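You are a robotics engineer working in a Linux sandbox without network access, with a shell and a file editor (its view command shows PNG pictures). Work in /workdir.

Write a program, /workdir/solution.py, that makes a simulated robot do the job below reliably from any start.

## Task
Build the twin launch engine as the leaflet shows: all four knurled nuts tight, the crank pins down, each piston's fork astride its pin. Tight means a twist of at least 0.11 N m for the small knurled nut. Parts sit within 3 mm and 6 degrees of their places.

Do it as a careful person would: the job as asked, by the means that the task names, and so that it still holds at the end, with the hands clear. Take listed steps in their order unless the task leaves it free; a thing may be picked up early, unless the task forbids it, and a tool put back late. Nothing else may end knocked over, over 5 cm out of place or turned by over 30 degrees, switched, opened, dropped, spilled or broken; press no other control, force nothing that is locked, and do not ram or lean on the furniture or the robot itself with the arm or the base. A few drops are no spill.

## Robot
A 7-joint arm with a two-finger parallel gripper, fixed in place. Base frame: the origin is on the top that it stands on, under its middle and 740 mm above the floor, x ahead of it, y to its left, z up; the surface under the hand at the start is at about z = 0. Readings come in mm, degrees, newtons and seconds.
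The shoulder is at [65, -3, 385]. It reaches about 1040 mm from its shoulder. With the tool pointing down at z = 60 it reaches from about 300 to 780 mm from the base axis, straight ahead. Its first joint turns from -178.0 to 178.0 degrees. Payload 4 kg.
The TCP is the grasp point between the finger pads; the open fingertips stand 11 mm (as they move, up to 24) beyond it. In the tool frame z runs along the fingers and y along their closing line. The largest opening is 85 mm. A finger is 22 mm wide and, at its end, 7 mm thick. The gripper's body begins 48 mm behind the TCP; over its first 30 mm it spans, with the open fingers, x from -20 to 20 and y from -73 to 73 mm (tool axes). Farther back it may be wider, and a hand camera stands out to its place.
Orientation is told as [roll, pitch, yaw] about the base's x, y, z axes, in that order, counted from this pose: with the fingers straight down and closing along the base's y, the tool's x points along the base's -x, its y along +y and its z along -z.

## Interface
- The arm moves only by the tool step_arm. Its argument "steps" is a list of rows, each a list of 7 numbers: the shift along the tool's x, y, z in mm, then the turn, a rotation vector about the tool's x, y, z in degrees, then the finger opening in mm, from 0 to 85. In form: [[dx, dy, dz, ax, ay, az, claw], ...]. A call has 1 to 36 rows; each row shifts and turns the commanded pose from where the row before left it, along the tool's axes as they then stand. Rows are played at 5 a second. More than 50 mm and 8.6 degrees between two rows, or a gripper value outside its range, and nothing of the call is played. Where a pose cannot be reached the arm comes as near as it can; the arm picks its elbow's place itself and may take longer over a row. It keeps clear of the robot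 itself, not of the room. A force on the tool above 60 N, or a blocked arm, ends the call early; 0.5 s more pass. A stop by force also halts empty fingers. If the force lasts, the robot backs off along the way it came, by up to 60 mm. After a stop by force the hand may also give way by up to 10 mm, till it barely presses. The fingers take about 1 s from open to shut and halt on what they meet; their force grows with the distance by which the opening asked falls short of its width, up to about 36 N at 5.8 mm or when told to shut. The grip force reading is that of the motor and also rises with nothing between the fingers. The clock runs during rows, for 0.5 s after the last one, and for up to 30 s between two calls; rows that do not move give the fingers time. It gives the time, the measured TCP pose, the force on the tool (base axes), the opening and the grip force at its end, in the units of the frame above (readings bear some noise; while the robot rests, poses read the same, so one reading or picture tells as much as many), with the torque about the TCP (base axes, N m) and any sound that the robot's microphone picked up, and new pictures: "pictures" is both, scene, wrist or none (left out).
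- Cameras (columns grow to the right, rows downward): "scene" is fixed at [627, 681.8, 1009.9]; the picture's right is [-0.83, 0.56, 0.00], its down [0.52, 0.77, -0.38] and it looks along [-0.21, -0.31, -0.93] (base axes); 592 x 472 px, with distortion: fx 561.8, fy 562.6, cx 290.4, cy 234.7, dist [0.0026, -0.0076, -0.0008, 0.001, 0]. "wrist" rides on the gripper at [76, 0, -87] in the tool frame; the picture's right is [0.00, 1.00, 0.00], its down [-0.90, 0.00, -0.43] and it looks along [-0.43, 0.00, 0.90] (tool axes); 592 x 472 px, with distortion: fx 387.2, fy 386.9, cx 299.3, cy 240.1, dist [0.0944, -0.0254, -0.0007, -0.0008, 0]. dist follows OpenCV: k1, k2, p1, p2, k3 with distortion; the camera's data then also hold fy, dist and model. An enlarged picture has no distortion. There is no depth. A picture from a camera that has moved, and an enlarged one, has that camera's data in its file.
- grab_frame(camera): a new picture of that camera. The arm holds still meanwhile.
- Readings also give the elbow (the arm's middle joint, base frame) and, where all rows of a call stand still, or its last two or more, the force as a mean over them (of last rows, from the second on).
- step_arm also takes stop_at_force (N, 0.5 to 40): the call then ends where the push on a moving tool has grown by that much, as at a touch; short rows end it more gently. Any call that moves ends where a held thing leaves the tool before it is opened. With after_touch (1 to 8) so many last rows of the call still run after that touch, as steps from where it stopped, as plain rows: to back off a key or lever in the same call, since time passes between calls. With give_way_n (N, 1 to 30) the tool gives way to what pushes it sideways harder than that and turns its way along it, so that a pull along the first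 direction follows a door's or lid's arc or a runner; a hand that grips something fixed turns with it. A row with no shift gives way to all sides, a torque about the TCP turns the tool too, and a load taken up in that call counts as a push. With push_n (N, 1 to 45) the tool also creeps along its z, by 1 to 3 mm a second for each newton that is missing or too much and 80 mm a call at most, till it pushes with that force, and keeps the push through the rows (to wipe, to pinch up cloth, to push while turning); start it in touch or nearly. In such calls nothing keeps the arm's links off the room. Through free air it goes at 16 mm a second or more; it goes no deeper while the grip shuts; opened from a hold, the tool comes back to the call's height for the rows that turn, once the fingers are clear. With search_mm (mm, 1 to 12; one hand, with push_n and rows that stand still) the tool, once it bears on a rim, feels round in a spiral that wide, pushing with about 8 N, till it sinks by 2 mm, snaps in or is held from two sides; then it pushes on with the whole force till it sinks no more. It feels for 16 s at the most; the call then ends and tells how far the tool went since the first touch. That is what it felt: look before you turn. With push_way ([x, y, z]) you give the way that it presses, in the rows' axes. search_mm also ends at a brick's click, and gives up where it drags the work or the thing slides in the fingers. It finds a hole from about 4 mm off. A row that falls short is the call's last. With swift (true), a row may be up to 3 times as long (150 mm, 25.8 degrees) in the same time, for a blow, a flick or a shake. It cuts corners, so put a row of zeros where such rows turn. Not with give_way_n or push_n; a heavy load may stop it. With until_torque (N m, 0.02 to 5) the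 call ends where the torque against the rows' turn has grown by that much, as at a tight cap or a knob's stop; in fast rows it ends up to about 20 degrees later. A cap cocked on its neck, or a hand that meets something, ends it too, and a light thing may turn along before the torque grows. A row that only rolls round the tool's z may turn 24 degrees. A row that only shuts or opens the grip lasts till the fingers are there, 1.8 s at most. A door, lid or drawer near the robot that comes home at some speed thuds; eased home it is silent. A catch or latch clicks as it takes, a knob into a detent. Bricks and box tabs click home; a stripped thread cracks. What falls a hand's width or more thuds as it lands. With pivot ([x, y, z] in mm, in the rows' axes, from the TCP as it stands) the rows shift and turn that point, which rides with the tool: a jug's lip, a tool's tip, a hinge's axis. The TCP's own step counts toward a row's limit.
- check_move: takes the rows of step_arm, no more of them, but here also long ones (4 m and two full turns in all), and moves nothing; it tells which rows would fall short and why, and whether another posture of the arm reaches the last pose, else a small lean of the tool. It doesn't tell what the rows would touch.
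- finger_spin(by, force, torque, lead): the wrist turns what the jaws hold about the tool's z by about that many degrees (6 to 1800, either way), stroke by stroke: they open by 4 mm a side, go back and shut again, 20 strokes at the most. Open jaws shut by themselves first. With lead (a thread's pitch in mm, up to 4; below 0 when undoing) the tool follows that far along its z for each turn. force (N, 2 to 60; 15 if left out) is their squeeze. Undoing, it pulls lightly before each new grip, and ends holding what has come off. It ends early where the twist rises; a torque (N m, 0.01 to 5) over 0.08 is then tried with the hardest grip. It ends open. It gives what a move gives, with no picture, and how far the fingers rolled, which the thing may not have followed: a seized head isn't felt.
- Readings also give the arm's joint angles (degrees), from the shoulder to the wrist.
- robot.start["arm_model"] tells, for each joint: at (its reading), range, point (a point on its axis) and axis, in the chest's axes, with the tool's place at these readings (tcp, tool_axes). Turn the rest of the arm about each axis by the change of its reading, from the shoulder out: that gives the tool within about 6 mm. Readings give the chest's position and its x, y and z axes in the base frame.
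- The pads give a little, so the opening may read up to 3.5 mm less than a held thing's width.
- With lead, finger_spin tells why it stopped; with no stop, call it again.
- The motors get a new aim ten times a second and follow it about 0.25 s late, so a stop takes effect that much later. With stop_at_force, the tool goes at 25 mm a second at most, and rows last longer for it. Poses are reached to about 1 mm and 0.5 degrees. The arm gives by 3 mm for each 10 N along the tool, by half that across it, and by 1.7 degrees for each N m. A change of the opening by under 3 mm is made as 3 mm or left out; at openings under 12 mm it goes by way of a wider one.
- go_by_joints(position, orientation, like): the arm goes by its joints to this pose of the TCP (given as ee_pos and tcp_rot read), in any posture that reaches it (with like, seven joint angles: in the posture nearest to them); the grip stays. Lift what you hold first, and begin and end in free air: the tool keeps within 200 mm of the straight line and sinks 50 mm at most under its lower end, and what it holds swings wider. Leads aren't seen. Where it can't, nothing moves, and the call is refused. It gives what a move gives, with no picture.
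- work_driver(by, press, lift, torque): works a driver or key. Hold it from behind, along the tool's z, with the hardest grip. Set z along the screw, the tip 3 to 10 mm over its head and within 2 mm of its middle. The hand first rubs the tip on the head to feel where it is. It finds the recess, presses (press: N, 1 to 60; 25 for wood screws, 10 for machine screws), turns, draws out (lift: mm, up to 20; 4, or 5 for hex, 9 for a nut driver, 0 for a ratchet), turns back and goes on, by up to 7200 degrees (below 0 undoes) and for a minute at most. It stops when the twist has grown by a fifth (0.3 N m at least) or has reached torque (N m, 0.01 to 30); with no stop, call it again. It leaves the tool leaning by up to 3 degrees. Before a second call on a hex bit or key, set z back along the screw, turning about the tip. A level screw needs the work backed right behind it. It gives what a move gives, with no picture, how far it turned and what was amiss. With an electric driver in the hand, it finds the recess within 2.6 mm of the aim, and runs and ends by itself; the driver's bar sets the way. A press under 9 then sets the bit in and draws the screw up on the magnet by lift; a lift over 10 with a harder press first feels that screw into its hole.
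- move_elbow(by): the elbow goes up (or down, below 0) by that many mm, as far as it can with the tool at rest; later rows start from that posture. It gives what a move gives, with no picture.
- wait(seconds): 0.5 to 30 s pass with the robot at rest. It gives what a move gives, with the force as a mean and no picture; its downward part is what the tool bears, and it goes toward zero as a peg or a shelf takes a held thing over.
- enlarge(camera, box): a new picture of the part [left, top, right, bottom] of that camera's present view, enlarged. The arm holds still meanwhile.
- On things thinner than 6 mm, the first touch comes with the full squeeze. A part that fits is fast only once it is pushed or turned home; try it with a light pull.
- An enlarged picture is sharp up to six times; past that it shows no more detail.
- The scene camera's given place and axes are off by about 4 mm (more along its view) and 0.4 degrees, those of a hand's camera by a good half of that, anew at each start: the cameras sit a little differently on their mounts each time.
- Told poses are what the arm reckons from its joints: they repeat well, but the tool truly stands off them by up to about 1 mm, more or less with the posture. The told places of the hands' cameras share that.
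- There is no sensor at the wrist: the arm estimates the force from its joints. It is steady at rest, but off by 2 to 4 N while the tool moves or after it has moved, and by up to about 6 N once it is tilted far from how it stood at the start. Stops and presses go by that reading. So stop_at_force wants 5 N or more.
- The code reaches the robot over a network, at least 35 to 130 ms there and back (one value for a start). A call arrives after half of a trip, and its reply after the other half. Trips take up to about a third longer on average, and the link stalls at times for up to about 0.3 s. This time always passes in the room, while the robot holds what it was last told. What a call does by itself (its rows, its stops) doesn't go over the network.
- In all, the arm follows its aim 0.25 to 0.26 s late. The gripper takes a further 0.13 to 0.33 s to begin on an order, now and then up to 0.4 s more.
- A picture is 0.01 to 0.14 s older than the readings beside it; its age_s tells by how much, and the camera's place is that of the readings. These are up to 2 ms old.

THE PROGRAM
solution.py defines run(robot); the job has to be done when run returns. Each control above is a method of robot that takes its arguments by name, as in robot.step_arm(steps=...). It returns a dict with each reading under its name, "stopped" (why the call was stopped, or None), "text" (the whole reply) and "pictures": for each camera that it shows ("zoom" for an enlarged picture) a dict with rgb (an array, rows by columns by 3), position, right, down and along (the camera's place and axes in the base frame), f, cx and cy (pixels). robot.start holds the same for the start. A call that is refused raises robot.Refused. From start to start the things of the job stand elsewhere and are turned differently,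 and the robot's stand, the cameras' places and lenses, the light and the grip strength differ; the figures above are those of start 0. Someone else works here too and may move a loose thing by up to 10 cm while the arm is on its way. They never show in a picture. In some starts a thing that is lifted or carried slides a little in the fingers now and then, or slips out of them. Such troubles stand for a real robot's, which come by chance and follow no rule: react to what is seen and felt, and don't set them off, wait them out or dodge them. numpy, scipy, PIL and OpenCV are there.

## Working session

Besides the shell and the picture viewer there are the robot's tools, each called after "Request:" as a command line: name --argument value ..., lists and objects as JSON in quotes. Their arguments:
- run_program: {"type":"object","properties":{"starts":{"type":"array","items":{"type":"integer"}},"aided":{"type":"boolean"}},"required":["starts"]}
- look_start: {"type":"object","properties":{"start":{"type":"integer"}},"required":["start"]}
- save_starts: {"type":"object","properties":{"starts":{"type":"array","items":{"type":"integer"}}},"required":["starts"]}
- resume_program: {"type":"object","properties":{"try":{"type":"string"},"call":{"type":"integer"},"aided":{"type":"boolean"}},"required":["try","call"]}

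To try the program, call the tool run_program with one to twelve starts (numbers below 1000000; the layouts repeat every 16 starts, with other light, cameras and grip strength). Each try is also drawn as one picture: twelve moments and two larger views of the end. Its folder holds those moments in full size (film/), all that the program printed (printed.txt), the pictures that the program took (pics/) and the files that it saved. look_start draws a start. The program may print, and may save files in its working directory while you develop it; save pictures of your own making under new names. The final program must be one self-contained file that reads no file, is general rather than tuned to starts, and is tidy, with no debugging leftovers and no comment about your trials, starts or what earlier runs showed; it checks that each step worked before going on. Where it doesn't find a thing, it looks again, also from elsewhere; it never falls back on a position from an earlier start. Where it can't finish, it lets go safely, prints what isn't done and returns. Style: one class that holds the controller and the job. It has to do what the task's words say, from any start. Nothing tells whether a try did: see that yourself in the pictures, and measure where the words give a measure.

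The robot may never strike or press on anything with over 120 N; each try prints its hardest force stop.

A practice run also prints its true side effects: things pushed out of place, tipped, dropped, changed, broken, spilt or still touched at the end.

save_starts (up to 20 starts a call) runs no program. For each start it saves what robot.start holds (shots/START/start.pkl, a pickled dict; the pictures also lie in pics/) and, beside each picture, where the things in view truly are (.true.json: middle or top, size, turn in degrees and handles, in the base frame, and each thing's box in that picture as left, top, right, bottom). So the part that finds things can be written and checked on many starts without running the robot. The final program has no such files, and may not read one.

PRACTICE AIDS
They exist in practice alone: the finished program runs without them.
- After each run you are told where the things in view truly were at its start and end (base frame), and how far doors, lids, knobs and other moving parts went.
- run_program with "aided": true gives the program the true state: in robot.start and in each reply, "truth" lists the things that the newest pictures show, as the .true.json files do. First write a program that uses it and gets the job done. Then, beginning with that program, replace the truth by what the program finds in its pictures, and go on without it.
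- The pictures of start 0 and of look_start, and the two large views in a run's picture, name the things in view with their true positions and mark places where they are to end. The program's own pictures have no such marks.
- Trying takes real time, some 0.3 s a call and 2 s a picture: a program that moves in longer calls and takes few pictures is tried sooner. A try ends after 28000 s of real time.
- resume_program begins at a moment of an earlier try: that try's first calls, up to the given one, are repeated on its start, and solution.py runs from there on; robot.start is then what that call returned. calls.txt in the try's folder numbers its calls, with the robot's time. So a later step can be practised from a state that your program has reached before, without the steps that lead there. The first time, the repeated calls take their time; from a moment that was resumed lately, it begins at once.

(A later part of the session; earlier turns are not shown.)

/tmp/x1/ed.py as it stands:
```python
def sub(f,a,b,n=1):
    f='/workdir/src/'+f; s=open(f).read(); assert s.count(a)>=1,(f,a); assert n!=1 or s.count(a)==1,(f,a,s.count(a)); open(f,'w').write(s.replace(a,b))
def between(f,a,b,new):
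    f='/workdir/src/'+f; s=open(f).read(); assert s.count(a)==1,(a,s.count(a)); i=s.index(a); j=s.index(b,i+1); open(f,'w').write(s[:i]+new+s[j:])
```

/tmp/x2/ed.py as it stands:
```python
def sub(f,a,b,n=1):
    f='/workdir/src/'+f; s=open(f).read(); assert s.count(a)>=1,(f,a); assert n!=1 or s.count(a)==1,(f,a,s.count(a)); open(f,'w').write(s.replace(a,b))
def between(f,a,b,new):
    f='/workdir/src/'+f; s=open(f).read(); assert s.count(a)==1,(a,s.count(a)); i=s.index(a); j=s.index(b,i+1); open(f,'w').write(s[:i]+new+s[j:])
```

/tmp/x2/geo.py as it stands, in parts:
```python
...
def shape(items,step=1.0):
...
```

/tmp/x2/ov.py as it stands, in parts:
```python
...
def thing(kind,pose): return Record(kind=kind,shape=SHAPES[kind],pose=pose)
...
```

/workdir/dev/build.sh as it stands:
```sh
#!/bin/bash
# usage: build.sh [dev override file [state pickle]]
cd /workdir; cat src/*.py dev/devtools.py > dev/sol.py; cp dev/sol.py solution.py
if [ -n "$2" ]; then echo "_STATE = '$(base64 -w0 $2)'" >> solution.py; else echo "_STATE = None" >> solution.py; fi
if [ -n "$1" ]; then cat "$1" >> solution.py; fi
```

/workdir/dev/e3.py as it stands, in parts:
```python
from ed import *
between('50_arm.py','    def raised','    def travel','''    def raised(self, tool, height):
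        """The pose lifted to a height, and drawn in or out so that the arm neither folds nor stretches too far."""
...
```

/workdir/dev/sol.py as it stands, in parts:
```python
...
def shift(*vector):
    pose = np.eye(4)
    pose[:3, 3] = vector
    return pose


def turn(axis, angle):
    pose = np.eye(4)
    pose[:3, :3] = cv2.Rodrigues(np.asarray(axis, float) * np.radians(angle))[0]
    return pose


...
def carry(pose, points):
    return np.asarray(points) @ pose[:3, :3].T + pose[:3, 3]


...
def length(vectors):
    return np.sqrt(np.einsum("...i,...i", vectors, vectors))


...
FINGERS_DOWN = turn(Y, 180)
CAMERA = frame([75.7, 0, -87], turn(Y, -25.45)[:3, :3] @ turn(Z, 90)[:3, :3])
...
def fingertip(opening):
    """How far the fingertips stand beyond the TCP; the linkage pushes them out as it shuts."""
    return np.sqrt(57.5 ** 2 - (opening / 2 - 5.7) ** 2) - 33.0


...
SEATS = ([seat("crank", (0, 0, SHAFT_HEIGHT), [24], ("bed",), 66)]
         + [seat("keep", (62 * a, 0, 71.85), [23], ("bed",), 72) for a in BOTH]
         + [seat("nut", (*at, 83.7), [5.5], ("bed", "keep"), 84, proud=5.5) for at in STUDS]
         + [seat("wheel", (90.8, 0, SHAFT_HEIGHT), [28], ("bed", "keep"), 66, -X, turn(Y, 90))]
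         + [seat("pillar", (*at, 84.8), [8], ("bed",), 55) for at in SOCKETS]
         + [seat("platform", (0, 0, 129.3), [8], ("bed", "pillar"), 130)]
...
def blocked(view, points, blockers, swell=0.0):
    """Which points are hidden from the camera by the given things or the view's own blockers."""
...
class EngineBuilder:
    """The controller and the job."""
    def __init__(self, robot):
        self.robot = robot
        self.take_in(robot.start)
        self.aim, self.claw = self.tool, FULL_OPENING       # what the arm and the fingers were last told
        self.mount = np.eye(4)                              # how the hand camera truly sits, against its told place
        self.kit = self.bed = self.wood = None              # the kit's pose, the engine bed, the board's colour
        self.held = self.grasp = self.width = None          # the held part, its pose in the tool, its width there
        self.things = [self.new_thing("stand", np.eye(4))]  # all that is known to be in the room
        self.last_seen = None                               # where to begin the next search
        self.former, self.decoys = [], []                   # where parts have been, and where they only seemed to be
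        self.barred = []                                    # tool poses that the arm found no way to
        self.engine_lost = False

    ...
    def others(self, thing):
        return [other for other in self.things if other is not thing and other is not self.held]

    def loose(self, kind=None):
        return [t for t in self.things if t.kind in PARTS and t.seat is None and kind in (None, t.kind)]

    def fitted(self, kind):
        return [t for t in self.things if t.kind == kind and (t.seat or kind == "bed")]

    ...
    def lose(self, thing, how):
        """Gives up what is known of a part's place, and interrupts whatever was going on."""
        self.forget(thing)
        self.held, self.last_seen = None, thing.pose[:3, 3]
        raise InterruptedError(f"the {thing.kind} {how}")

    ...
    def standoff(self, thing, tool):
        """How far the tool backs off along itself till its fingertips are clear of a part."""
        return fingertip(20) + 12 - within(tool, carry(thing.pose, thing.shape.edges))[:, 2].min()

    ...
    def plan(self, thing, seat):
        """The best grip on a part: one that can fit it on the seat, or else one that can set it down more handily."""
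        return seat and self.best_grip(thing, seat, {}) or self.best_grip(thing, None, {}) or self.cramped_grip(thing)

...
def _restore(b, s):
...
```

```bash
cd /workdir; ls runs/070_start149/pics | awk -F_ '$1>=380 && $1<=430' | grep png | tr '\n' ' '; sed -n 100,215p src/70_job.py
```

```text
383_zoom.png 390_zoom.png 393_zoom.png 399_zoom.png 404_zoom.png 410_zoom.png 422_zoom.png 425_zoom.png         """The handiest of the grips that can put a part on a seat or, with no seat given, set it down.

        How each grip goes on from there is kept in sequels.
        """
        found = []
        for choice in self.choices(thing):
            grip, number = choice.grip, choice.number
            if choice.prior > min([plan.cost - 1 for plan in found] + [20]):
                break
            if number not in sequels:
                grasp = inverse(grip.pose)
                sequels[number] = (self.fitting(thing, seat, grasp, grip.width) if seat else
                                   next(iter(self.restings(thing.kind, grasp, grip.width)), None))
            least = sequels[number] and choice.prior + sequels[number][0]
            if sequels[number] and sum(plan.least < least + 0.5 for plan in found) < 40:
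                rated = self.rate_pick(thing, choice.tool, grip.width)
                if rated:
                    found.append(Record(least=least, cost=least + rated[0], tool=choice.tool, width=grip.width,
                                        opening=rated[1], direct=seat is not None))
        return min(found, key=lambda plan: plan.cost, default=None)

    def cramped_grip(self, thing):
        """Any grip that gets a part out of a tight spot."""
        choices = self.choices(thing)
        roomiest = sorted(choices[::1 + len(choices) // 400], key=lambda c: -self.eased(thing, c.grip, c.tool, 0).room)
        for plan in sorted((self.eased(thing, c.grip, c.tool, 500) for c in roomiest[:6]), key=lambda plan: -plan.room):
            rated = self.rate_pick(thing, plan.tool, plan.width)
            if rated:
                plan.cost, plan.opening, plan.direct = *rated, False
                return plan
        return None

    def plan(self, thing, seat):
        """The best grip on a part: one that can fit it on the seat, or else one that can set it down more handily."""
        return seat and self.best_grip(thing, seat, {}) or self.best_grip(thing, None, {}) or self.cramped_grip(thing)

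    # ------------------------------------------------------------ taking and letting go

    def reach(self, goal):
        """Travels to a pose; one that it cannot get to is left out of the next plans."""
        if not self.travel(goal):
            self.barred.append(goal)
            raise InterruptedError("the arm found no free way")

    def grip(self, thing, tool, width, opening):
        """Shuts the fingers on a part, at a tool pose that a last look corrects."""
        grip = inverse(thing.pose) @ tool
        back = shift(0, 0, -self.standoff(thing, tool))
        self.set_claw(opening)
        self.reach(tool @ back)
        view = self.snap_thing(thing, 6)
        seen = judge([view], thing.shape, thing.pose, self.others(thing), self.wood, leeway((3, 3, 0.01), 0.01), COARSE)
        log("  pre", seen.score, seen.colour, seen.pose[:3, 3] - thing.pose[:3, 3])
        if seen.worth < 0.17 or length(seen.pose[:3, 3] - thing.pose[:3, 3]) > 3:
            self.lose(thing, "is no longer where it was")
        goal = seen.pose @ grip @ inverse(view.tool) @ self.tool
        if self.move(goal, 5, stop_at_force=12):
            self.set_claw(0)
            self.width = width
            log("  closed", self.opening, width, self.reply["finger_force"])
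            if self.grip_holds():
                self.held, self.grasp = thing, inverse(grip)
                return
            self.set_claw(opening)
        self.move(goal @ back)
        raise InterruptedError(f"the fingers did not get hold of the {thing.kind}")

    def lift(self):
        """Lifts the held part clear of the holder or the place that it stood in."""
        thing = self.held
        stowed = self.room(carry(shift(0, 0, 12) @ thing.pose, thing.shape.points)).min() < 2
        if not self.move(shift(0, 0, 22 + 10 * stowed) @ self.aim, 3, stop_at_force=25):
            raise InterruptedError(f"the {thing.kind} is caught on something")
        self.look_in_hand()

    def look_in_hand(self):
        """Measures how the held part sits in the fingers, where it may have slid. Tells whether it could."""
        thing = self.held
        view = self.snap_thing(thing, 8)
        pads, tip = leeway((3, 0.3, 3), (0.6, 8, 0.6), view.tool[:3, :3]), shift(0, 0, fingertip(self.width) - 4)
        if thing.kind in ("piston", "pillar"):
            pads = pads + end_on(view, thing)
        slides = sorted(grid([0, -5, 5], [0, 5, 10], [0, -8, 8, -20, 20]), key=lambda slide: length(slide / (5, 5, 8)))
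        best = None
        for x, z, angle in slides:
            start = view.tool @ tip @ shift(x, 0, z) @ turn(Y, angle) @ inverse(tip) @ self.grasp
            found = judge([view], thing.shape, start, self.others(thing), self.wood, pads, COARSE)
            best = found if best is None or found.worth > 1.1 * best.worth else best
            if best.worth > 0.42:
                break
        grasp = inverse(view.tool) @ best.pose
        log("  hand", self.opening, best.score, best.colour, (x, z, angle), grasp[:3, 3] - self.grasp[:3, 3], turn_vector(grasp[:3, :3] @ self.grasp[:3, :3].T))
        if best.worth > 0.2:
            self.grasp = grasp
        thing.pose = view.tool @ self.grasp
        return best.worth > 0.2

    def let_go(self):
        """Opens the fingers and backs away from the part."""
        thing, self.held = self.held, None
        thing.pose = self.tool @ self.grasp
        spare = next((s for s in (14, 10) if self.hand_room(self.tool, self.width + s, thing) > 1), 6)
        self.set_claw(self.width + spare)
        self.move(self.aim @ shift(0, 0, -self.standoff(thing, self.aim)), 8)

    def parking(self, seat):
        """A tool pose for setting the held part down on the board, handy for its seat if one is given, or None."""
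        thing, radius = self.held, self.held.shape.radius
        places = carry(self.kit, grid(np.arange(-340, 341, 15), np.arange(-160, 91, 15), [BOARD_TOP]))
        edge = -solid_distance(box("", 370, (-190, 120), 500), within(self.kit, places))
        free = np.min([edge] + [distance(t.shape, within(t.pose, places + height * Z))
                                for t in self.others(thing) if t.kind != "board" for height in (5, 40)], 0)
        costs = (60 / np.maximum(free - 0.8 * radius, 1) + np.abs(length(places[:, :2] - SHOULDER[:2]) - 480) / 150
                 + length(places - self.tool[:3, 3]) / 600)
        if self.last_seen is not None:
            costs += 20 * (length((places - self.last_seen)[:, :2]) < 130)
```

```bash
cd /workdir; grep -n enlarge runs/070_start149/calls.txt | awk '{split($1,a,":"); if (a[2]>=376 && a[2]<=535) printf "%s ", a[2]}'; echo; ls runs/070_start149/pics | grep png | awk -F_ '$1>=376 && $1<=540' | tr '\n' ' '; python - <<'E'
from PIL import Image
import glob,os
fs=[f for f in sorted(glob.glob('/workdir/runs/070_start149/pics/*_zoom.png')) if 376<=int(os.path.basename(f).split('_')[0])<=540]
fs=fs[:20]
W=Image.new('RGB',(5*296,4*236))
from PIL import ImageDraw
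for i,f in enumerate(fs):
    im=Image.open(f).resize((296,236)); ImageDraw.Draw(im).text((3,3),os.path.basename(f),fill=(255,0,0)); W.paste(im,(i%5*296,i//5*236))
W.save('/tmp/m.png')
E
```

```text
379 382 388 393 394 395 396 398 399 400 401 404 405 406 407 413 418 424 429 430 431 432 434 435 436 437 440 441 442 443 449 454 460 465 466 467 468 470 471 472 473 476 477 478 479 485 490 496 501 502 503 504 506 507 508 509 512 513 514 515 521 526 532 
377_zoom.png 383_zoom.png 390_zoom.png 393_zoom.png 399_zoom.png 404_zoom.png 410_zoom.png 422_zoom.png 425_zoom.png 432_zoom.png 437_zoom.png 438_zoom.png 439_zoom.png 440_zoom.png 442_zoom.png 443_zoom.png 444_zoom.png 445_zoom.png 448_zoom.png 449_zoom.png 450_zoom.png 451_zoom.png 457_zoom.png 463_zoom.png 469_zoom.png 474_zoom.png 475_zoom.png 476_zoom.png 477_zoom.png 479_zoom.png 480_zoom.png 481_zoom.png 482_zoom.png 485_zoom.png 486_zoom.png 487_zoom.png 488_zoom.png 494_zoom.png 500_zoom.png 506_zoom.png 511_zoom.png 512_zoom.png 513_zoom.png 514_zoom.png 516_zoom.png 517_zoom.png 518_zoom.png 519_zoom.png 522_zoom.png 523_zoom.png 524_zoom.png 525_zoom.png 531_zoom.png 537_zoom.png 
```

View /tmp/m.png

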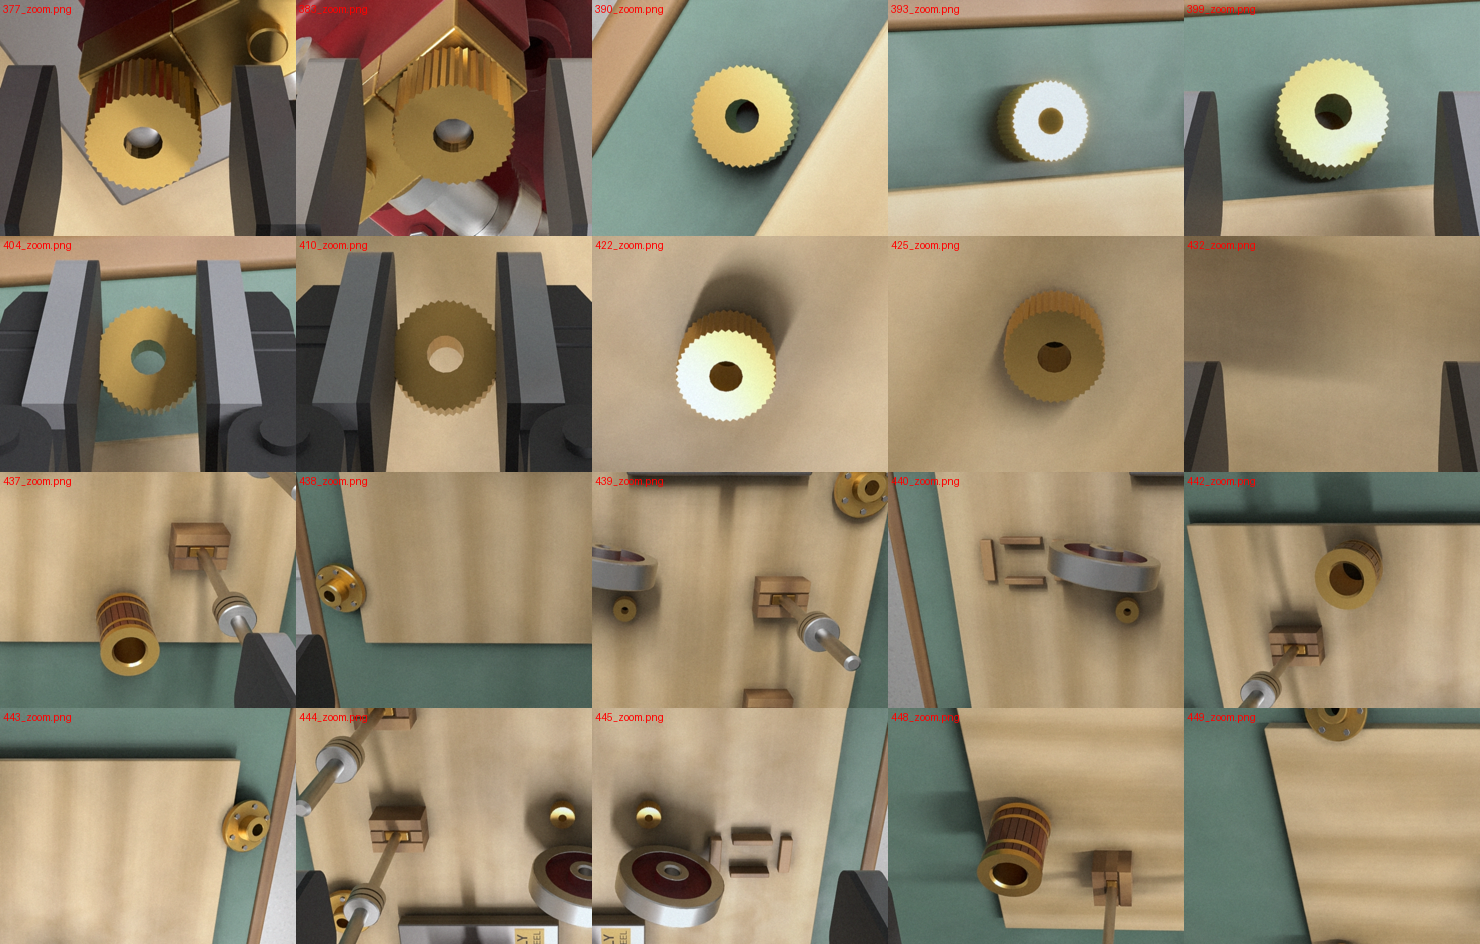

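```bash
cd /workdir; ls runs/070_start149/pics | grep png | awk -F_ '$1>=535 && $1<=590' | tr '\n' ' '; python - <<'E'
from PIL import Image, ImageDraw
import glob,os
fs=[f for f in sorted(glob.glob('/workdir/runs/070_start149/pics/*_zoom.png')) if int(os.path.basename(f).split('_')[0]) in (457,463,469,506,543,544,580,581,582,583)]
W=Image.new('RGB',(4*394,2*314))
for i,f in enumerate(fs[:8]):
    im=Image.open(f).resize((394,314)); ImageDraw.Draw(im).text((3,3),os.path.basename(f),fill=(255,0,0)); W.paste(im,(i%4*394,i//4*314))
W.save('/tmp/m.png')
E
grep -n "def judge" -A22 src/*.py; grep -n "def blocked" -A22 src/*.py; sed -n 1,98p src/70_job.py
```

```text
537_zoom.png 543_zoom.png 548_zoom.png 549_zoom.png 550_zoom.png 551_zoom.png 553_zoom.png 554_zoom.png 555_zoom.png 556_zoom.png 559_zoom.png 560_zoom.png 561_zoom.png 562_zoom.png 568_zoom.png 574_zoom.png 580_zoom.png 585_zoom.png 590_zoom.png src/35_search.py:221:def judge(views, shape, pose, things, wood, prior, reaches):
src/35_search.py-222-    """A fit, with its worth by edges and colours."""
src/35_search.py-223-    found = fit(views, shape, pose, things, prior, reaches)
src/35_search.py-224-    found.colour = colour_match(views, shape, found.pose, things, wood)
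src/35_search.py-225-    found.worth = found.score * min(1.0, 0.45 + found.colour)
src/35_search.py-226-    return found
src/30_sight.py:51:def blocked(view, points, blockers, swell=0.0):
src/30_sight.py-52-    """Which points are hidden from the camera by the given things or the view's own blockers."""
src/30_sight.py-53-    result = np.zeros(len(points), bool)
src/30_sight.py-54-    eye = view.pose[:3, 3]
src/30_sight.py-55-    for thing, extra in [(t, swell) for t in blockers] + [(t, swell + 1) for t in view.blockers]:
src/30_sight.py-56-        result |= hidden(thing.shape, within(thing.pose, points), within(thing.pose, eye), extra)
src/30_sight.py-57-    return result
src/30_sight.py-58-
src/30_sight.py-59-
src/30_sight.py-60-def seen_edges(view, shape, pose, blockers, spacing=0.0):
src/30_sight.py-61-    """The points, directions and spacing of the shape's edges that this view can show."""
src/30_sight.py-62-    spacing = max(spacing, 2 / pixels_per_mm(view, carry(pose, shape.middle)))
src/30_sight.py-63-    every = int(spacing / shape.step) | 1
src/30_sight.py-64-    points, ways, shows = outline(shape, within(pose, view.pose[:3, 3]), every)
src/30_sight.py-65-    points, ways = carry(pose, points[shows]), ways[shows[0]] @ pose[:3, :3].T
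src/30_sight.py-66-    shows = inside(view, project(view, points))
src/30_sight.py-67-    shows[shows] = ~blocked(view, points[shows], blockers)
src/30_sight.py-68-    return points[shows], ways[shows], shape.step * every
src/30_sight.py-69-
src/30_sight.py-70-
src/30_sight.py-71-def find_edges(view, points, ways, spacing, reach):
src/30_sight.py-72-    """Looks across each model edge, up to about reach mm, for the picture's three likeliest edges.
src/30_sight.py-73-

    # ------------------------------------------------------------ planning grips

    def standoff(self, thing, tool):
        """How far the tool backs off along itself till its fingertips are clear of a part."""
        return fingertip(20) + 12 - within(tool, carry(thing.pose, thing.shape.edges))[:, 2].min()

    def rate_pick(self, thing, tool, width):
        """The cost and the opening for taking a part at a tool pose, or None."""
        closed = hand_shape(round(width))
        least = self.hand_room(tool, width, thing)
        if least < 0.6 or distance(thing.shape, within(thing.pose, carry(tool, closed.probes))).min() < -0.9:
            return None
        reached = self.posture(tool)
        back = self.standoff(thing, tool)
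        if not reached or not self.posture(tool @ shift(0, 0, -back)) or not postures(shift(0, 0, 25) @ tool):
            return None
        options = []
        for spare in (12, 7, 4):
            opening = min(width + spare, FULL_OPENING)
            room = least
            for step in np.linspace(0, back, 2 + int(back / 12)):
                if room > 0.5:
                    room = min(room, self.hand_room(tool @ shift(0, 0, -step), opening))
            if room > 0.5:
                options.append((reached[0] + 2.5 / room, opening))
                if room > min(least, spare / 2) - 1:
                    break
        return min(options, default=None)

    def fitting(self, thing, seat, grasp, width, short=0.0):
        """The cost and the part's pose on the engine for the handiest way to fit what is so held, or None.

        The hand needs room till the part is at most so far short of its seat.
        """
        options = []
        back = -self.way_to(seat) * (seat.entries[0] + 12)
        poses = shift(0, 0, seat.proud) @ seat.pose @ PARTS[seat.kind].alike
        tools = self.bed.pose @ poses @ inverse(grasp)
        tilts, slants = tilt_of(tools), tilt_of(tools @ CAMERA)
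        for number in np.flatnonzero((tilts < tilts.min() + 5) & (slants < 58)):
            tool = shift(0, 0, short) @ tools[number]
            reached = self.posture(tool)
            if reached and self.posture(shift(*back) @ tool):
                room = self.hand_room(tool, width + 6, thing)
                for clear, spare in ((tool, 0), (shift(*back / 2) @ tool, 0), (shift(*back) @ tool, 0),
                                     (tool @ shift(0, 0, -20), 6)):
                    if room > 0.5:
                        room = min(room, self.hand_room(clear, width + spare, thing))
                if room > 0.5:
                    awkward = tilts[number] / 25 + (max(0, slants[number] - 30) / 25) ** 2 + abs(reached[1][6]) / 200
                    options.append((reached[0] + awkward + 1.5 / room, poses[number]))
        return min(options, key=lambda option: option[0], default=None)

    @staticmethod
    def restings(kind, grasp, width, rests=None):
        """Ways to set down what is so held: costs, and tool poses over the origin of a level top."""
        hand, options = hand_shape(round(min(width + 6, FULL_OPENING))), []
        for tool in [FINGERS_DOWN @ turn(Y, tilt) for tilt in range(-65, 66, 5)]:
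            points = carry(tool @ grasp, SHAPES[kind].edges)
            tool = shift(*-points.mean(0)[:2], -points[:, 2].min()) @ tool
            drop = max(0, 1.2 - (carry(tool, hand.probes)[:, 2] - hand.room).min())
            lean = lean_of(kind, tool @ grasp)
            options += [(cost + 1.5 * abs(lean - wanted) / spare + drop / 2 + tilt_of(tool) / 60,
                         shift(0, 0, drop) @ tool)
                        for wanted, spare, cost in rests or PARTS[kind].rests
                        if abs(lean - wanted) <= spare and drop < (9 if rests else 4)]
        return sorted(options, key=lambda option: option[0])

    def eased(self, thing, grip, tool, trials):
        """The room and the pose that random trials find near a cramped grip, which may end a little askew."""
        contact, tip, random = carry(tool, grip.contact), fingertip(grip.width), np.random.default_rng(0)
        axis, best = thing.pose[:3, 2], Record(room=-np.inf, tool=tool, width=grip.width, askew=0)
        for size in np.r_[0, np.geomspace(1, 0.15, trials)]:
            twist, (dx, dz) = random.normal(0, 9 * size, 3), random.normal(0, 2 * size, 2)
            trial = shift(*contact) @ turn(twist, 1) @ shift(*-contact) @ best.tool @ shift(dx, 0, dz)
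            x, _, z = within(trial, contact)
            askew = (abs(90 - angle_between(trial[:3, 1], axis)) if PARTS[thing.kind].round
                     else angle_between(trial[:3, 1], tool[:3, 1]))
            if abs(x) < 9 and abs(z - grip.contact[2]) < 3 and z < tip - 1.5 and askew * grip.width < 170:
                room = min(reach_left(trial) / 5, self.hand_room(trial, grip.width, thing),
                           self.hand_room(trial, grip.width + 5)) - askew / 25
                if room > best.room:
                    best = Record(room=room, tool=trial, width=grip.width, askew=askew)
        return best

    @staticmethod
    def choices(thing):
        """The grips on a part that are within reach and not too slanted, the plainest first."""
        part = PARTS[thing.kind]
        tools = thing.pose @ part.alike[:, None] @ np.array([grip.pose for grip in part.grips])
        priors = tilt_of(tools) / 30 + 3 * np.abs(tools[..., 2, 1]) + [grip.cost for grip in part.grips]
        usable = (tilt_of(tools) < 68) & (reach_left(tools) > 0)
        usable[1:, [grip.single for grip in part.grips]] = False
        found = [Record(prior=priors[alike, number], number=number, grip=part.grips[number], tool=tools[alike, number])
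                 for alike, number in np.argwhere(usable)]
        return sorted(found, key=lambda choice: choice.prior)
```

View /tmp/m.png

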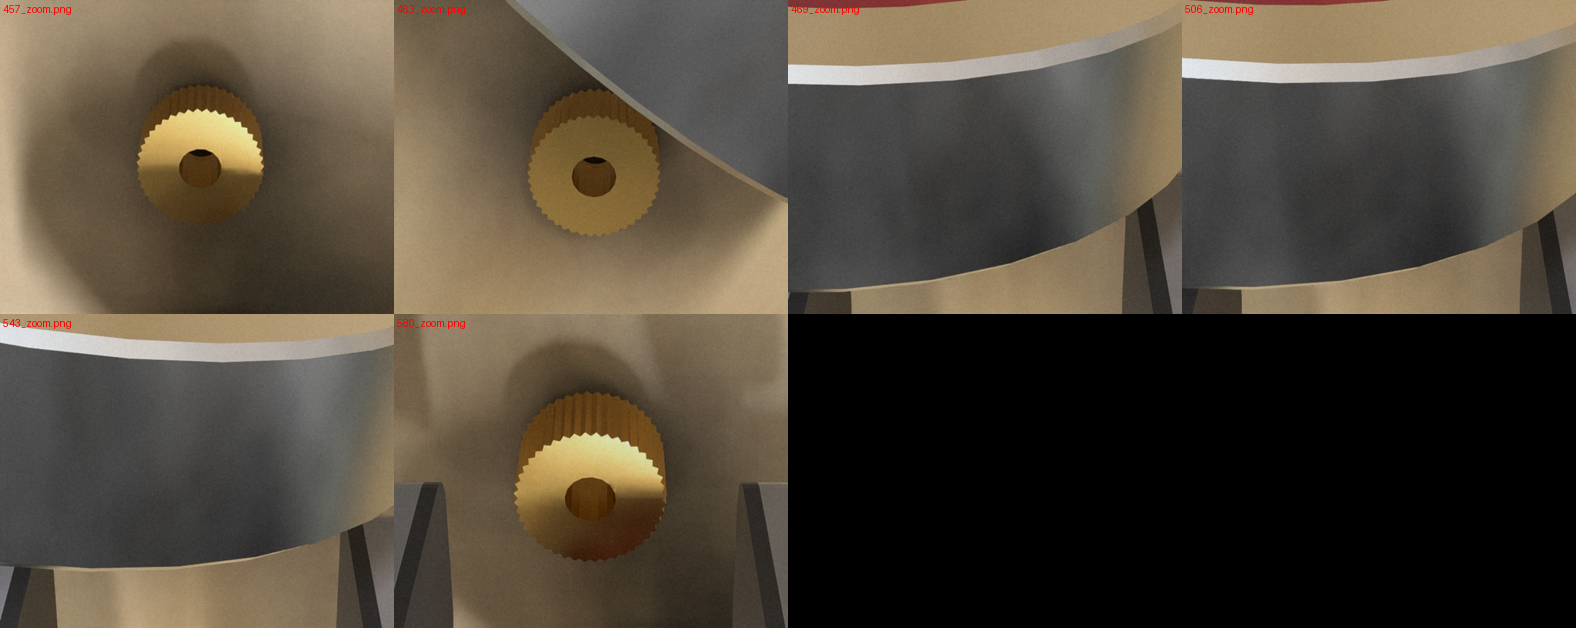

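```bash
cd /workdir; ls dev/r*.py; tail -n 30 dev/r5.py dev/r3.py 2>/dev/null | head -70; ls runs/070_start149/state_* | tr '\n' ' '; grep -n "def hidden" -A25 src/*.py
```

```text
dev/r1.py
dev/r2.py
dev/r3.py
dev/r4.py
dev/r_park.py
dev/r_stage.py
==> dev/r3.py <==


def run(robot):
    b = _builder(robot)
    for seat in SEATS[b.done:b.done + _MORE]:
        for k in range(_TRIES):
            log('== seat', seat.kind, seat.pose[:3, 3]); ok = b.attempt(b.step, seat); b.done += ok; _save(b)
            if ok: break
        else: break
    b.persist(2, b.stand_back)
    log('END', b.done)
_MORE, _TRIES = 1, 7
runs/070_start149/state_0052.pkl runs/070_start149/state_0095.pkl runs/070_start149/state_0141.pkl runs/070_start149/state_0183.pkl runs/070_start149/state_0256.pkl runs/070_start149/state_0292.pkl runs/070_start149/state_0343.pkl runs/070_start149/state_0372.pkl runs/070_start149/state_0388.pkl runs/070_start149/state_0424.pkl runs/070_start149/state_0460.pkl runs/070_start149/state_0496.pkl runs/070_start149/state_0588.pkl runs/070_start149/state_0619.pkl runs/070_start149/state_0688.pkl runs/070_start149/state_0706.pkl runs/070_start149/state_0766.pkl runs/070_start149/state_0802.pkl runs/070_start149/state_0837.pkl runs/070_start149/state_0873.pkl runs/070_start149/state_0887.pkl runs/070_start149/state_0940.pkl runs/070_start149/state_0975.pkl runs/070_start149/state_1009.pkl runs/070_start149/state_1051.pkl runs/070_start149/state_1087.pkl runs/070_start149/state_1107.pkl runs/070_start149/state_1150.pkl runs/070_start149/state_1194.pkl runs/070_start149/state_1234.pkl runs/070_start149/state_1270.pkl src/10_head.py:138:def hidden(shape, points, eye, swell=0.0):
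src/10_head.py-139-    """Which points the shape hides from the eye."""
src/10_head.py-140-    ways = eye - points
src/10_head.py-141-    far = length(ways)
src/10_head.py-142-    ways = ways / far[:, None]
src/10_head.py-143-    result = np.zeros(len(points), bool)
src/10_head.py-144-    low, high = ray_span(shape.bounds, points, ways, -swell - 0.1)
src/10_head.py-145-    near = np.flatnonzero(np.minimum(high, far) > np.maximum(low, 0))
src/10_head.py-146-    if len(near):
src/10_head.py-147-        points, ways, far = points[near], ways[near], far[near]
src/10_head.py-148-        gaps = [ray_span(h, points, ways, swell - 0.15) for h in shape.holes]
src/10_head.py-149-        for solid in shape.solids:
src/10_head.py-150-            low, high = ray_span(solid, points, ways, 0.1 + solid.bevel / 2 - swell)
src/10_head.py-151-            low, high = np.maximum(low, 0), np.minimum(high, far)
src/10_head.py-152-            hit = high > low + 0.05
src/10_head.py-153-            for enter, leave in gaps:
src/10_head.py-154-                hit &= (enter > low + 0.9) | (leave < high - 0.9)
src/10_head.py-155-            result[near] |= hit
src/10_head.py-156-    return result
src/10_head.py-157-
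src/10_head.py-158-
src/10_head.py-159-def spread(half, step):
src/10_head.py-160-    count = max(1, round(2 * half / step))
src/10_head.py-161-    return ((np.arange(count) + 0.5) / count * 2 - 1) * half
src/10_head.py-162-
src/10_head.py-163-
```

```bash
cd /workdir/dev; python - <<'E'
from ed import sub
sub('70_job.py', '''    def rate_pick(self, thing, tool, width):''', '''    def out_of_sight(self, thing, tool):
        """Whether other things hide most of a part from the hand camera at a tool pose."""
        points = carry(thing.pose, thing.shape.points[::1 + len(thing.shape.points) // 40])
        return blocked(Record(pose=tool @ CAMERA, blockers=[]), points, self.others(thing)).mean() > 0.7

    def rate_pick(self, thing, tool, width):''')
sub('70_job.py', '''        options = []
        for spare in (12, 7, 4):
''', '''        cost, options = reached[0] + 4 * self.out_of_sight(thing, tool @ shift(0, 0, -back)), []
        for spare in (12, 7, 4):
''')
sub('70_job.py', "options.append((reached[0] + 2.5 / room, opening))", "options.append((cost + 2.5 / room, opening))")
sub('70_job.py', '''            self.lose(thing, "is no longer where it was")
        goal = seen.pose''', '''            if not self.out_of_sight(thing, self.tool):
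                self.lose(thing, "is no longer where it was")
            seen.pose = thing.pose
        goal = seen.pose''')
E
cd ..; cat dev/r3.py > /tmp/r.py; cat >> /tmp/r.py <<'E'
_oos = EngineBuilder.out_of_sight
import sys as _sys
def _blind(self, thing, tool):
    return _oos(self, thing, tool) and _sys._getframe(1).f_code.co_name == 'grip'
EngineBuilder.out_of_sight = _blind
E
dev/build.sh /tmp/r.py runs/070_start149/state_0424.pkl
cd dev; cat > t_hid.py <<'E'
import sys, pickle, glob, time, numpy as np
import sol as S
S._STATE=None
class R:
    start=pickle.load(open(sorted(glob.glob('/workdir/shots/*/start.pkl'))[0],'rb')); Refused=Exception
def load(f):
    b=S.EngineBuilder(R()); s=pickle.load(open(f,'rb')); S._restore(b,s); b.joints=s['joints']; b.opening=s['opening']; return b
oos=S.EngineBuilder.out_of_sight
for f in sys.argv[1:]:
    b=load(f)
    if b.held or b.done is None or b.done>=len(S.SEATS): continue
    seat=S.SEATS[b.done]
    for t in b.loose(seat.kind)[:2]:
        out=[]
        for on in (0,1):
            S.EngineBuilder.out_of_sight=oos if on else (lambda *a: False)
            t0=time.time(); p=b.plan(t,seat)
            if p is None: out.append(None); continue
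            tool=p.tool@S.shift(0,0,-b.standoff(t,p.tool))
            pts=S.carry(t.pose,t.shape.points[::1+len(t.shape.points)//40])
            out.append((round(p.cost,2),p.direct,round(S.blocked(S.Record(pose=tool@S.CAMERA,blockers=[]),pts,b.others(t)).mean(),2),round(time.time()-t0,1)))
        print(f.split('/')[-1],t.kind,[tuple(map(float,o)) if o else o for o in out])
E
export OMP_NUM_THREADS=1 OPENBLAS_NUM_THREADS=1; python t_hid.py ../runs/070_start149/state_*.pkl 2>&1 | tail -50
```

```text
state_0052.pkl crank [(0.81, 1.0, 0.0, 0.1), (0.81, 1.0, 0.0, 0.0)]
state_0095.pkl keep [(7.94, 1.0, 0.0, 0.8), (7.94, 1.0, 0.0, 0.7)]
state_0095.pkl keep [(2.44, 1.0, 0.0, 1.0), (2.44, 1.0, 0.0, 1.0)]
state_0141.pkl keep [(7.67, 1.0, 0.0, 0.8), (7.67, 1.0, 0.0, 0.8)]
state_0183.pkl nut [(3.67, 1.0, 0.15, 9.3), (3.67, 1.0, 0.15, 9.4)]
state_0183.pkl nut [(1.82, 0.0, 0.0, 11.0), (1.82, 0.0, 0.0, 11.1)]
state_0256.pkl nut [(3.8, 1.0, 0.15, 10.6), (3.8, 1.0, 0.15, 10.9)]
state_0256.pkl nut [(1.82, 0.0, 0.0, 12.2), (1.82, 0.0, 0.0, 12.7)]
state_0343.pkl nut [(1.82, 0.0, 0.0, 12.6), (1.82, 0.0, 0.0, 12.1)]
state_0343.pkl nut [None, None]
state_0372.pkl nut [(1.87, 1.0, 0.03, 3.3), (1.87, 1.0, 0.03, 3.4)]
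state_0372.pkl nut [None, None]
state_0388.pkl nut [None, None]
state_0424.pkl nut [None, None]
state_0460.pkl nut [None, None]
state_0496.pkl nut [None, None]
state_0588.pkl nut [None, None]
state_0619.pkl nut [(1.89, 1.0, 0.0, 3.2), (1.89, 1.0, 0.0, 3.2)]
state_0688.pkl wheel [(1.2, 1.0, 0.0, 0.1), (1.2, 1.0, 0.0, 0.0)]
state_0766.pkl pillar [(0.55, 1.0, 0.03, 0.2), (0.55, 1.0, 0.03, 0.2)]
state_0766.pkl pillar [(1.84, 1.0, 0.03, 1.4), (1.84, 1.0, 0.03, 1.6)]
state_0802.pkl pillar [(0.53, 1.0, 0.03, 0.2), (0.53, 1.0, 0.03, 0.2)]
state_0802.pkl pillar [(1.88, 1.0, 0.03, 1.5), (1.88, 1.0, 0.03, 1.6)]
state_0837.pkl pillar [(0.53, 1.0, 0.03, 0.2), (0.53, 1.0, 0.03, 0.2)]
state_0837.pkl pillar [(1.82, 1.0, 0.03, 1.5), (1.82, 1.0, 0.03, 1.5)]
state_0873.pkl pillar [(1.91, 1.0, 0.03, 1.8), (1.91, 1.0, 0.03, 1.8)]
state_0940.pkl platform [(0.87, 1.0, 0.0, 0.1), (0.87, 1.0, 0.0, 0.0)]
state_0975.pkl cylinder [(9.04, 0.0, 0.0, 1.3), (9.04, 0.0, 0.0, 1.2)]
state_0975.pkl cylinder [(1.38, 1.0, 0.0, 0.2), (1.38, 1.0, 0.0, 0.2)]
state_1009.pkl cylinder [(5.22, 1.0, 0.0, 0.4), (5.22, 1.0, 0.0, 0.4)]
state_1009.pkl cylinder [(1.38, 1.0, 0.0, 0.2), (1.38, 1.0, 0.0, 0.2)]
state_1051.pkl cylinder [(1.5, 1.0, 0.0, 0.4), (1.5, 1.0, 0.0, 0.5)]
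state_1107.pkl piston [(0.9, 1.0, 0.05, 0.1), (0.9, 1.0, 0.05, 0.0)]
state_1107.pkl piston [(1.57, 1.0, 0.13, 0.2), (1.57, 1.0, 0.13, 0.3)]
state_1150.pkl piston [(1.59, 1.0, 0.13, 0.3), (1.59, 1.0, 0.13, 0.3)]
state_1194.pkl head [(2.79, 1.0, 0.0, 6.9), (2.79, 1.0, 0.0, 6.8)]
state_1194.pkl head [(4.14, 1.0, 0.0, 14.4), (4.14, 1.0, 0.0, 14.8)]
state_1234.pkl head [(4.19, 1.0, 0.0, 15.6), (4.19, 1.0, 0.0, 15.3)]
```

Request:
resume_program --try "070_start149" --call 424

```text
start 149: the program ran to its end; ended at 1133 s after 92 calls; force stops 0; side effects: none; picture: runs/071_start149/film.png
truly, at the start (base frame, mm): bright twin crank middle [374.0, 560.0, 30.0], turned -180.0 degrees; brass bearing keep middle [736.0, 507.0, 18.0], turned 171.0 degrees; brass bearing keep middle [532.0, 409.0, 18.0], turned -172.0 degrees; maroon disc wheel middle [207.0, 496.0, 48.0], turned -10.0 degrees; turned pillar middle [578.0, 513.0, 61.0], turned 180.0 degrees; turned pillar middle [578.0, 463.0, 61.0], turned 180.0 degrees; turned pillar middle [531.0, 513.0, 61.0], turned -180.0 degrees; turned pillar middle [531.0, 463.0, 61.0], turned 180.0 degrees; maroon cylinder platform middle [637.0, 363.0, 24.0], turned -180.0 degrees; lagged cylinder middle [182.0, 257.0, 19.0], turned 0.0 degrees; fork-ended piston middle [180.0, 370.0, 87.0], turned -180.0 degrees; brass gland head middle [253.0, 323.0, 23.0], turned 3.0 degrees; lagged cylinder middle [33.0, 417.0, 38.0], turned -115.0 degrees; fork-ended piston middle [90.0, 370.0, 87.0], turned -180.0 degrees; brass gland head middle [52.0, 622.0, 13.0], turned 175.0 degrees; small knurled nut middle [688.0, 622.0, 6.0], turned 103.0 degrees
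truly, at the end (base frame, mm): bright twin crank middle [362.0, 420.0, 62.0], turned -180.0 degrees; brass bearing keep middle [313.0, 420.0, 72.0], turned 0.0 degrees; brass bearing keep middle [437.0, 420.0, 72.0], turned 180.0 degrees; maroon disc wheel middle [207.0, 496.0, 48.0], turned -10.0 degrees; turned pillar middle [578.0, 513.0, 61.0], turned 180.0 degrees; turned pillar middle [578.0, 463.0, 61.0], turned 180.0 degrees; turned pillar middle [531.0, 513.0, 61.0], turned 180.0 degrees; turned pillar middle [531.0, 463.0, 61.0], turned 180.0 degrees; maroon cylinder platform middle [637.0, 363.0, 24.0], turned 180.0 degrees; lagged cylinder middle [182.0, 257.0, 19.0], turned 0.0 degrees; fork-ended piston middle [180.0, 370.0, 87.0], turned 180.0 degrees; brass gland head middle [253.0, 323.0, 23.0], turned 2.0 degrees; lagged cylinder middle [33.0, 417.0, 38.0], turned -115.0 degrees; fork-ended piston middle [90.0, 370.0, 87.0], turned 180.0 degrees; brass gland head middle [52.0, 623.0, 13.0], turned 175.0 degrees; small knurled nut middle [313.0, 441.0, 84.0], turned -159.0 degrees
```

```bash
cd /workdir; cut -c1-170 runs/071_start149/log.txt | head -30; dev/build.sh dev/r3.py runs/070_start149/state_0424.pkl
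```

```text
427|441 == seat nut [62.0 -21.0 83.7]
446|455 found nut [203.8 -62.7 18.89] 0.28 0.64 0.98
457|463   measure (0.51 0.30 0.50 0.51 0.50 0.51)
457|463 inspect nut 2 [204.8 -63.1 18.23] 0.00 0.50 0.97 (1.27 0.28)
457|465 plan (1.61 True 16.90 28.90 0.00)
463|469   pre 0.24 0.50 [2.74 0.99 -0.00]
465|471   closed 16.80 16.90 41.90
468|473   hand 16.80 0.53 0.98 (0 0 0) [-2.70 0.16 -0.53] [0.04 0.88 -0.00]
473|479   hand 16.80 0.47 0.94 (0 0 0) [-0.29 0.02 0.35] [-0.02 -0.11 0.00]
474|480   guide 0.38 1478.86 [-0.11 -0.34 -0.00]
477|481   hand 16.80 0.48 0.95 (0 0 0) [-0.12 0.00 0.15] [-0.06 -0.19 0.00]
478|482   guide 0.40 1369.96 [-0.11 -0.43 -0.00]
482|487    ! step_arm stopped in row 5: the force on the tool changed by as much as was asked; the commanded pose now lies on the row's line, as far along as the tool got
482|487   stop [-0.14 -0.06 -0.26] (-0.30 0.50 1.00)
482|487   home nut 0.26 [-0.14 -0.06 -0.26] (-0.30 0.50 1.00)
487|490   guide 0.39 1483.75 [-0.03 -0.18 -0.00]
487|490   sits 0.47 0.89 [0.19 0.30 0.46] 0.58 0.58 0.47 0.47 100.36
493|493   nut 0.57 5.86 [0.65 0.21 41.3] (-1.00 -0.60 -0.60)
497|506   nut 0.59 5.25 [-0.80 -0.11 23.4] (-0.40 1.10 -2.60)
501|520   nut 0.58 4.14 [-0.34 0.00 23.5] (-1.60 0.00 -0.20)
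505|534   nut 0.59 3.58 [-0.49 -0.21 23.3] (-0.70 -0.30 -0.20)
509|549   nut 0.59 2.59 [0.02 0.14 23.1] (-1.50 1.00 -2.20)
511|608    ! finger_spin fingers rolled: 612.0 | strokes: 5 | stopped: the twist at the wrist rose to the torque asked for
514|616   nut 0.59 0.67 [0.47 0.13 23.0] (-0.30 0.60 -2.50)
516|617 END 6
```

Request:
resume_program --try "070_start149" --call 424

```text
start 149: the program ran to its end; ended at 1138 s after 96 calls; force stops 0; side effects: none; picture: runs/072_start149/film.png
truly, at the start (base frame, mm): bright twin crank middle [374.0, 560.0, 30.0], turned -180.0 degrees; brass bearing keep middle [736.0, 507.0, 18.0], turned 171.0 degrees; brass bearing keep middle [532.0, 409.0, 18.0], turned -172.0 degrees; maroon disc wheel middle [207.0, 496.0, 48.0], turned -10.0 degrees; turned pillar middle [578.0, 513.0, 61.0], turned 180.0 degrees; turned pillar middle [578.0, 463.0, 61.0], turned 180.0 degrees; turned pillar middle [531.0, 513.0, 61.0], turned -180.0 degrees; turned pillar middle [531.0, 463.0, 61.0], turned 180.0 degrees; maroon cylinder platform middle [637.0, 363.0, 24.0], turned -180.0 degrees; lagged cylinder middle [182.0, 257.0, 19.0], turned 0.0 degrees; fork-ended piston middle [180.0, 370.0, 87.0], turned -180.0 degrees; brass gland head middle [253.0, 323.0, 23.0], turned 3.0 degrees; lagged cylinder middle [33.0, 417.0, 38.0], turned -115.0 degrees; fork-ended piston middle [90.0, 370.0, 87.0], turned -180.0 degrees; brass gland head middle [52.0, 622.0, 13.0], turned 175.0 degrees; small knurled nut middle [688.0, 622.0, 6.0], turned 103.0 degrees
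truly, at the end (base frame, mm): bright twin crank middle [362.0, 420.0, 62.0], turned -180.0 degrees; brass bearing keep middle [313.0, 420.0, 72.0], turned 0.0 degrees; brass bearing keep middle [437.0, 420.0, 72.0], turned 180.0 degrees; maroon disc wheel middle [207.0, 496.0, 48.0], turned -10.0 degrees; turned pillar middle [578.0, 513.0, 61.0], turned 180.0 degrees; turned pillar middle [578.0, 463.0, 61.0], turned 180.0 degrees; turned pillar middle [531.0, 513.0, 61.0], turned 180.0 degrees; turned pillar middle [531.0, 463.0, 61.0], turned 180.0 degrees; maroon cylinder platform middle [637.0, 363.0, 24.0], turned 180.0 degrees; lagged cylinder middle [182.0, 257.0, 19.0], turned 0.0 degrees; fork-ended piston middle [180.0, 370.0, 87.0], turned 180.0 degrees; brass gland head middle [253.0, 323.0, 23.0], turned 2.0 degrees; lagged cylinder middle [33.0, 417.0, 38.0], turned -115.0 degrees; fork-ended piston middle [90.0, 370.0, 87.0], turned 180.0 degrees; brass gland head middle [52.0, 623.0, 13.0], turned 175.0 degrees; small knurled nut middle [313.0, 441.0, 84.0], turned -41.0 degrees
```

```bash
cd /workdir; cut -c1-170 runs/072_start149/log.txt | head -16
```

```text
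427|1 == seat nut [62.0 -21.0 83.7]
446|14 found nut [203.8 -62.7 18.74] 0.64 0.67 0.99
457|23   measure (0.50 0.31 0.50 0.50 0.50 0.50)
457|23 inspect nut 2 [204.9 -63.4 18.33] 0.00 0.50 0.95 (1.40 0.64)
457|24 plan (1.50 True 16.90 28.90 0.00)
463|29   pre 0.54 0.81 [0.46 -0.02 0.00]
465|30   closed 16.80 16.90 41.40
468|32   hand 16.80 0.59 0.57 (0 0 0) [-0.55 0.19 -0.37] [0.05 0.15 -0.00]
473|38   hand 16.80 0.47 0.96 (0 0 0) [0.28 0.01 -0.35] [0.03 0.71 -0.00]
474|39   guide 0.39 1435.54 [-0.06 -0.52 -0.00]
477|40   hand 16.80 0.50 0.94 (0 0 0) [-0.20 -0.02 0.24] [0.06 -0.24 -0.00]
478|41   guide 0.41 1356.73 [-0.26 -0.35 0.00]
482|47    ! step_arm stopped in row 5: the force on the tool changed by as much as was asked; the commanded pose now lies on the row's line, as far along as the tool got
482|47   stop [0.20 -0.30 -0.27] (0.10 -2.30 -0.90)
482|47   home nut 0.27 [0.20 -0.30 -0.27] (0.10 -2.30 -0.90)
487|49   guide 0.41 1468.90 [-0.00 -0.40 -0.00]
```

```bash
cd /workdir/dev; python - <<'E'
from ed import sub
sub('70_job.py', '''        if seen.worth < 0.17 or length(seen.pose[:3, 3] - thing.pose[:3, 3]) > 3:
            if not self.out_of_sight(thing, self.tool):
                self.lose(thing, "is no longer where it was")
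            seen.pose = thing.pose
''', '''        if self.out_of_sight(thing, self.tool):
            seen.pose = thing.pose
        elif seen.worth < 0.17 or length(seen.pose[:3, 3] - thing.pose[:3, 3]) > 3:
            self.lose(thing, "is no longer where it was")
''')
sub('70_job.py', '"""Shuts the fingers on a part, at a tool pose that a last look corrects."""', '"""Shuts the fingers on a part, at a tool pose that a last look corrects if the part shows from there."""')
sub('50_arm.py', "# tool poses that the arm found no way to", "# tool poses that the arm found no free way to")
E
cd ..; cat src/*.py dev/devtools.py > dev/sol.py; cd dev; export OMP_NUM_THREADS=1 OPENBLAS_NUM_THREADS=1; python - <<'E'
import sys; sys.argv=['x']
exec(open('t_hid.py').read())
for f in ('0095','0766'):
    b=load('../runs/070_start149/state_%s.pkl'%f); c=b.fitted('crank')[0]; seat=S.SEATS[0]
    for lean in (-30,0,30):
        for yaw in (0,180):
            tool=b.bed.pose@seat.pose@S.turn(S.X,lean)@S.turn(S.Z,yaw)@S.FINGERS_DOWN@S.shift(0,0,4-S.fingertip(20))
            tool=tool@S.shift(0,0,-b.standoff(c,tool)); pts=S.carry(c.pose,c.shape.points[::1+len(c.shape.points)//40])
            print(f,lean,yaw,S.blocked(S.Record(pose=tool@S.CAMERA,blockers=[]),pts,b.others(c)).mean().round(2))
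E
cd ..; python dev/final.py; cp solution.py bak/final_073.py; diff bak/final_061.py solution.py; python -m pyflakes solution.py 2>/dev/null
```

```text
0095 -30 0 0.0
0095 -30 180 0.0
0095 0 0 0.0
0095 0 180 0.0
0095 30 0 0.0
0095 30 180 0.0
0766 -30 0 0.2
0766 -30 180 0.15
0766 0 0 0.2
0766 0 180 0.12
0766 30 0 0.2
0766 30 180 0.15
NODOC __init__
2077 lines
10a11
> import contextlib
367a369,375
> def is_wide(first, last):
>     """Whether a joint move turns the arm far, or takes the tool far from the straight line or under its lower end."""
>     path = np.array([arm_links(joints)[2][:3, 3] for joints in np.linspace(first, last, 9)])
>     bow, sink = length(path - np.linspace(path[0], path[-1], 9)).max(), path[[0, -1], 2].min() - path[:, 2].min()
>     return np.abs(last - first)[:6].max() > 60 or bow > 80 or sink > 20
> 
> 
1016c1024
<         self.barred = []                                    # tool poses that the arm found no way to
---
>         self.barred = []                                    # tool poses that the arm found no free way to
1146,1159c1154,1166
<     def swing(self, goal, joints, halvings=4):
<         """A joint move. One that the robot refuses as too wide is made in halves."""
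<         angles = Rotation.from_matrix((goal @ FINGERS_DOWN)[:3, :3]).as_euler("xyz", degrees=True)
<         try:
<             reply = self.call("go_by_joints", position=goal[:3, 3].tolist(), orientation=angles.tolist(),
<                               like=joints.tolist())
<         except self.robot.Refused:
<             half = (self.joints + joints) / 2
<             return (halvings > 0 and self.swing_is_clear(self.tool, self.joints, joints)
<                     and self.swing(arm_links(half)[2], half, halvings - 1) and self.swing(goal, joints, halvings - 1))
<         if reply["stopped"]:
<             raise InterruptedError("the arm met something on its way")
<         self.aim = goal
<         return True
---
>     def swing(self, goal, joints, halvings=5):
>         """A joint move. Where it is wide or refused it is made in halves, lest the robot pick a way of its own."""
>         if not is_wide(self.joints, joints):
>             angles = Rotation.from_matrix((goal @ FINGERS_DOWN)[:3, :3]).as_euler("xyz", degrees=True)
>             with contextlib.suppress(self.robot.Refused):
>                 stopped = self.call("go_by_joints", position=goal[:3, 3].tolist(), orientation=angles.tolist(),
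>                                     like=joints.tolist())["stopped"]
>                 self.aim = self.tool if stopped else goal
>                 return not stopped
>         half = (self.joints + joints) / 2
>         return (halvings > 0 and self.swing(arm_links(half)[2], half, halvings - 1)
>                 and (np.abs(self.joints - half).max() < 10 or self.swing_is_clear(self.tool, self.joints, joints))
>                 and self.swing(goal, joints, halvings - 1))
1206a1214,1216
>                 if self.reply["stopped"]:
>                     self.barred.append(goal)
>                     raise InterruptedError("the arm met something on its way")
1491a1502,1506
>     def out_of_sight(self, thing, tool):
>         """Whether other things hide most of a part from the hand camera at a tool pose."""
>         points = carry(thing.pose, thing.shape.points[::1 + len(thing.shape.points) // 40])
>         return blocked(Record(pose=tool @ CAMERA, blockers=[]), points, self.others(thing)).mean() > 0.7
> 
1502c1517
<         options = []
---
>         cost, options = reached[0] + 4 * self.out_of_sight(thing, tool @ shift(0, 0, -back)), []
1510c1525
<                 options.append((reached[0] + 2.5 / room, opening))
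---
>                 options.append((cost + 2.5 / room, opening))
1629c1644
<         """Shuts the fingers on a part, at a tool pose that a last look corrects."""
---
>         """Shuts the fingers on a part, at a tool pose that a last look corrects if the part shows from there."""
1636c1651,1653
<         if seen.worth < 0.17 or length(seen.pose[:3, 3] - thing.pose[:3, 3]) > 3:
---
>         if self.out_of_sight(thing, self.tool):
>             seen.pose = thing.pose
>         elif seen.worth < 0.17 or length(seen.pose[:3, 3] - thing.pose[:3, 3]) > 3:
```

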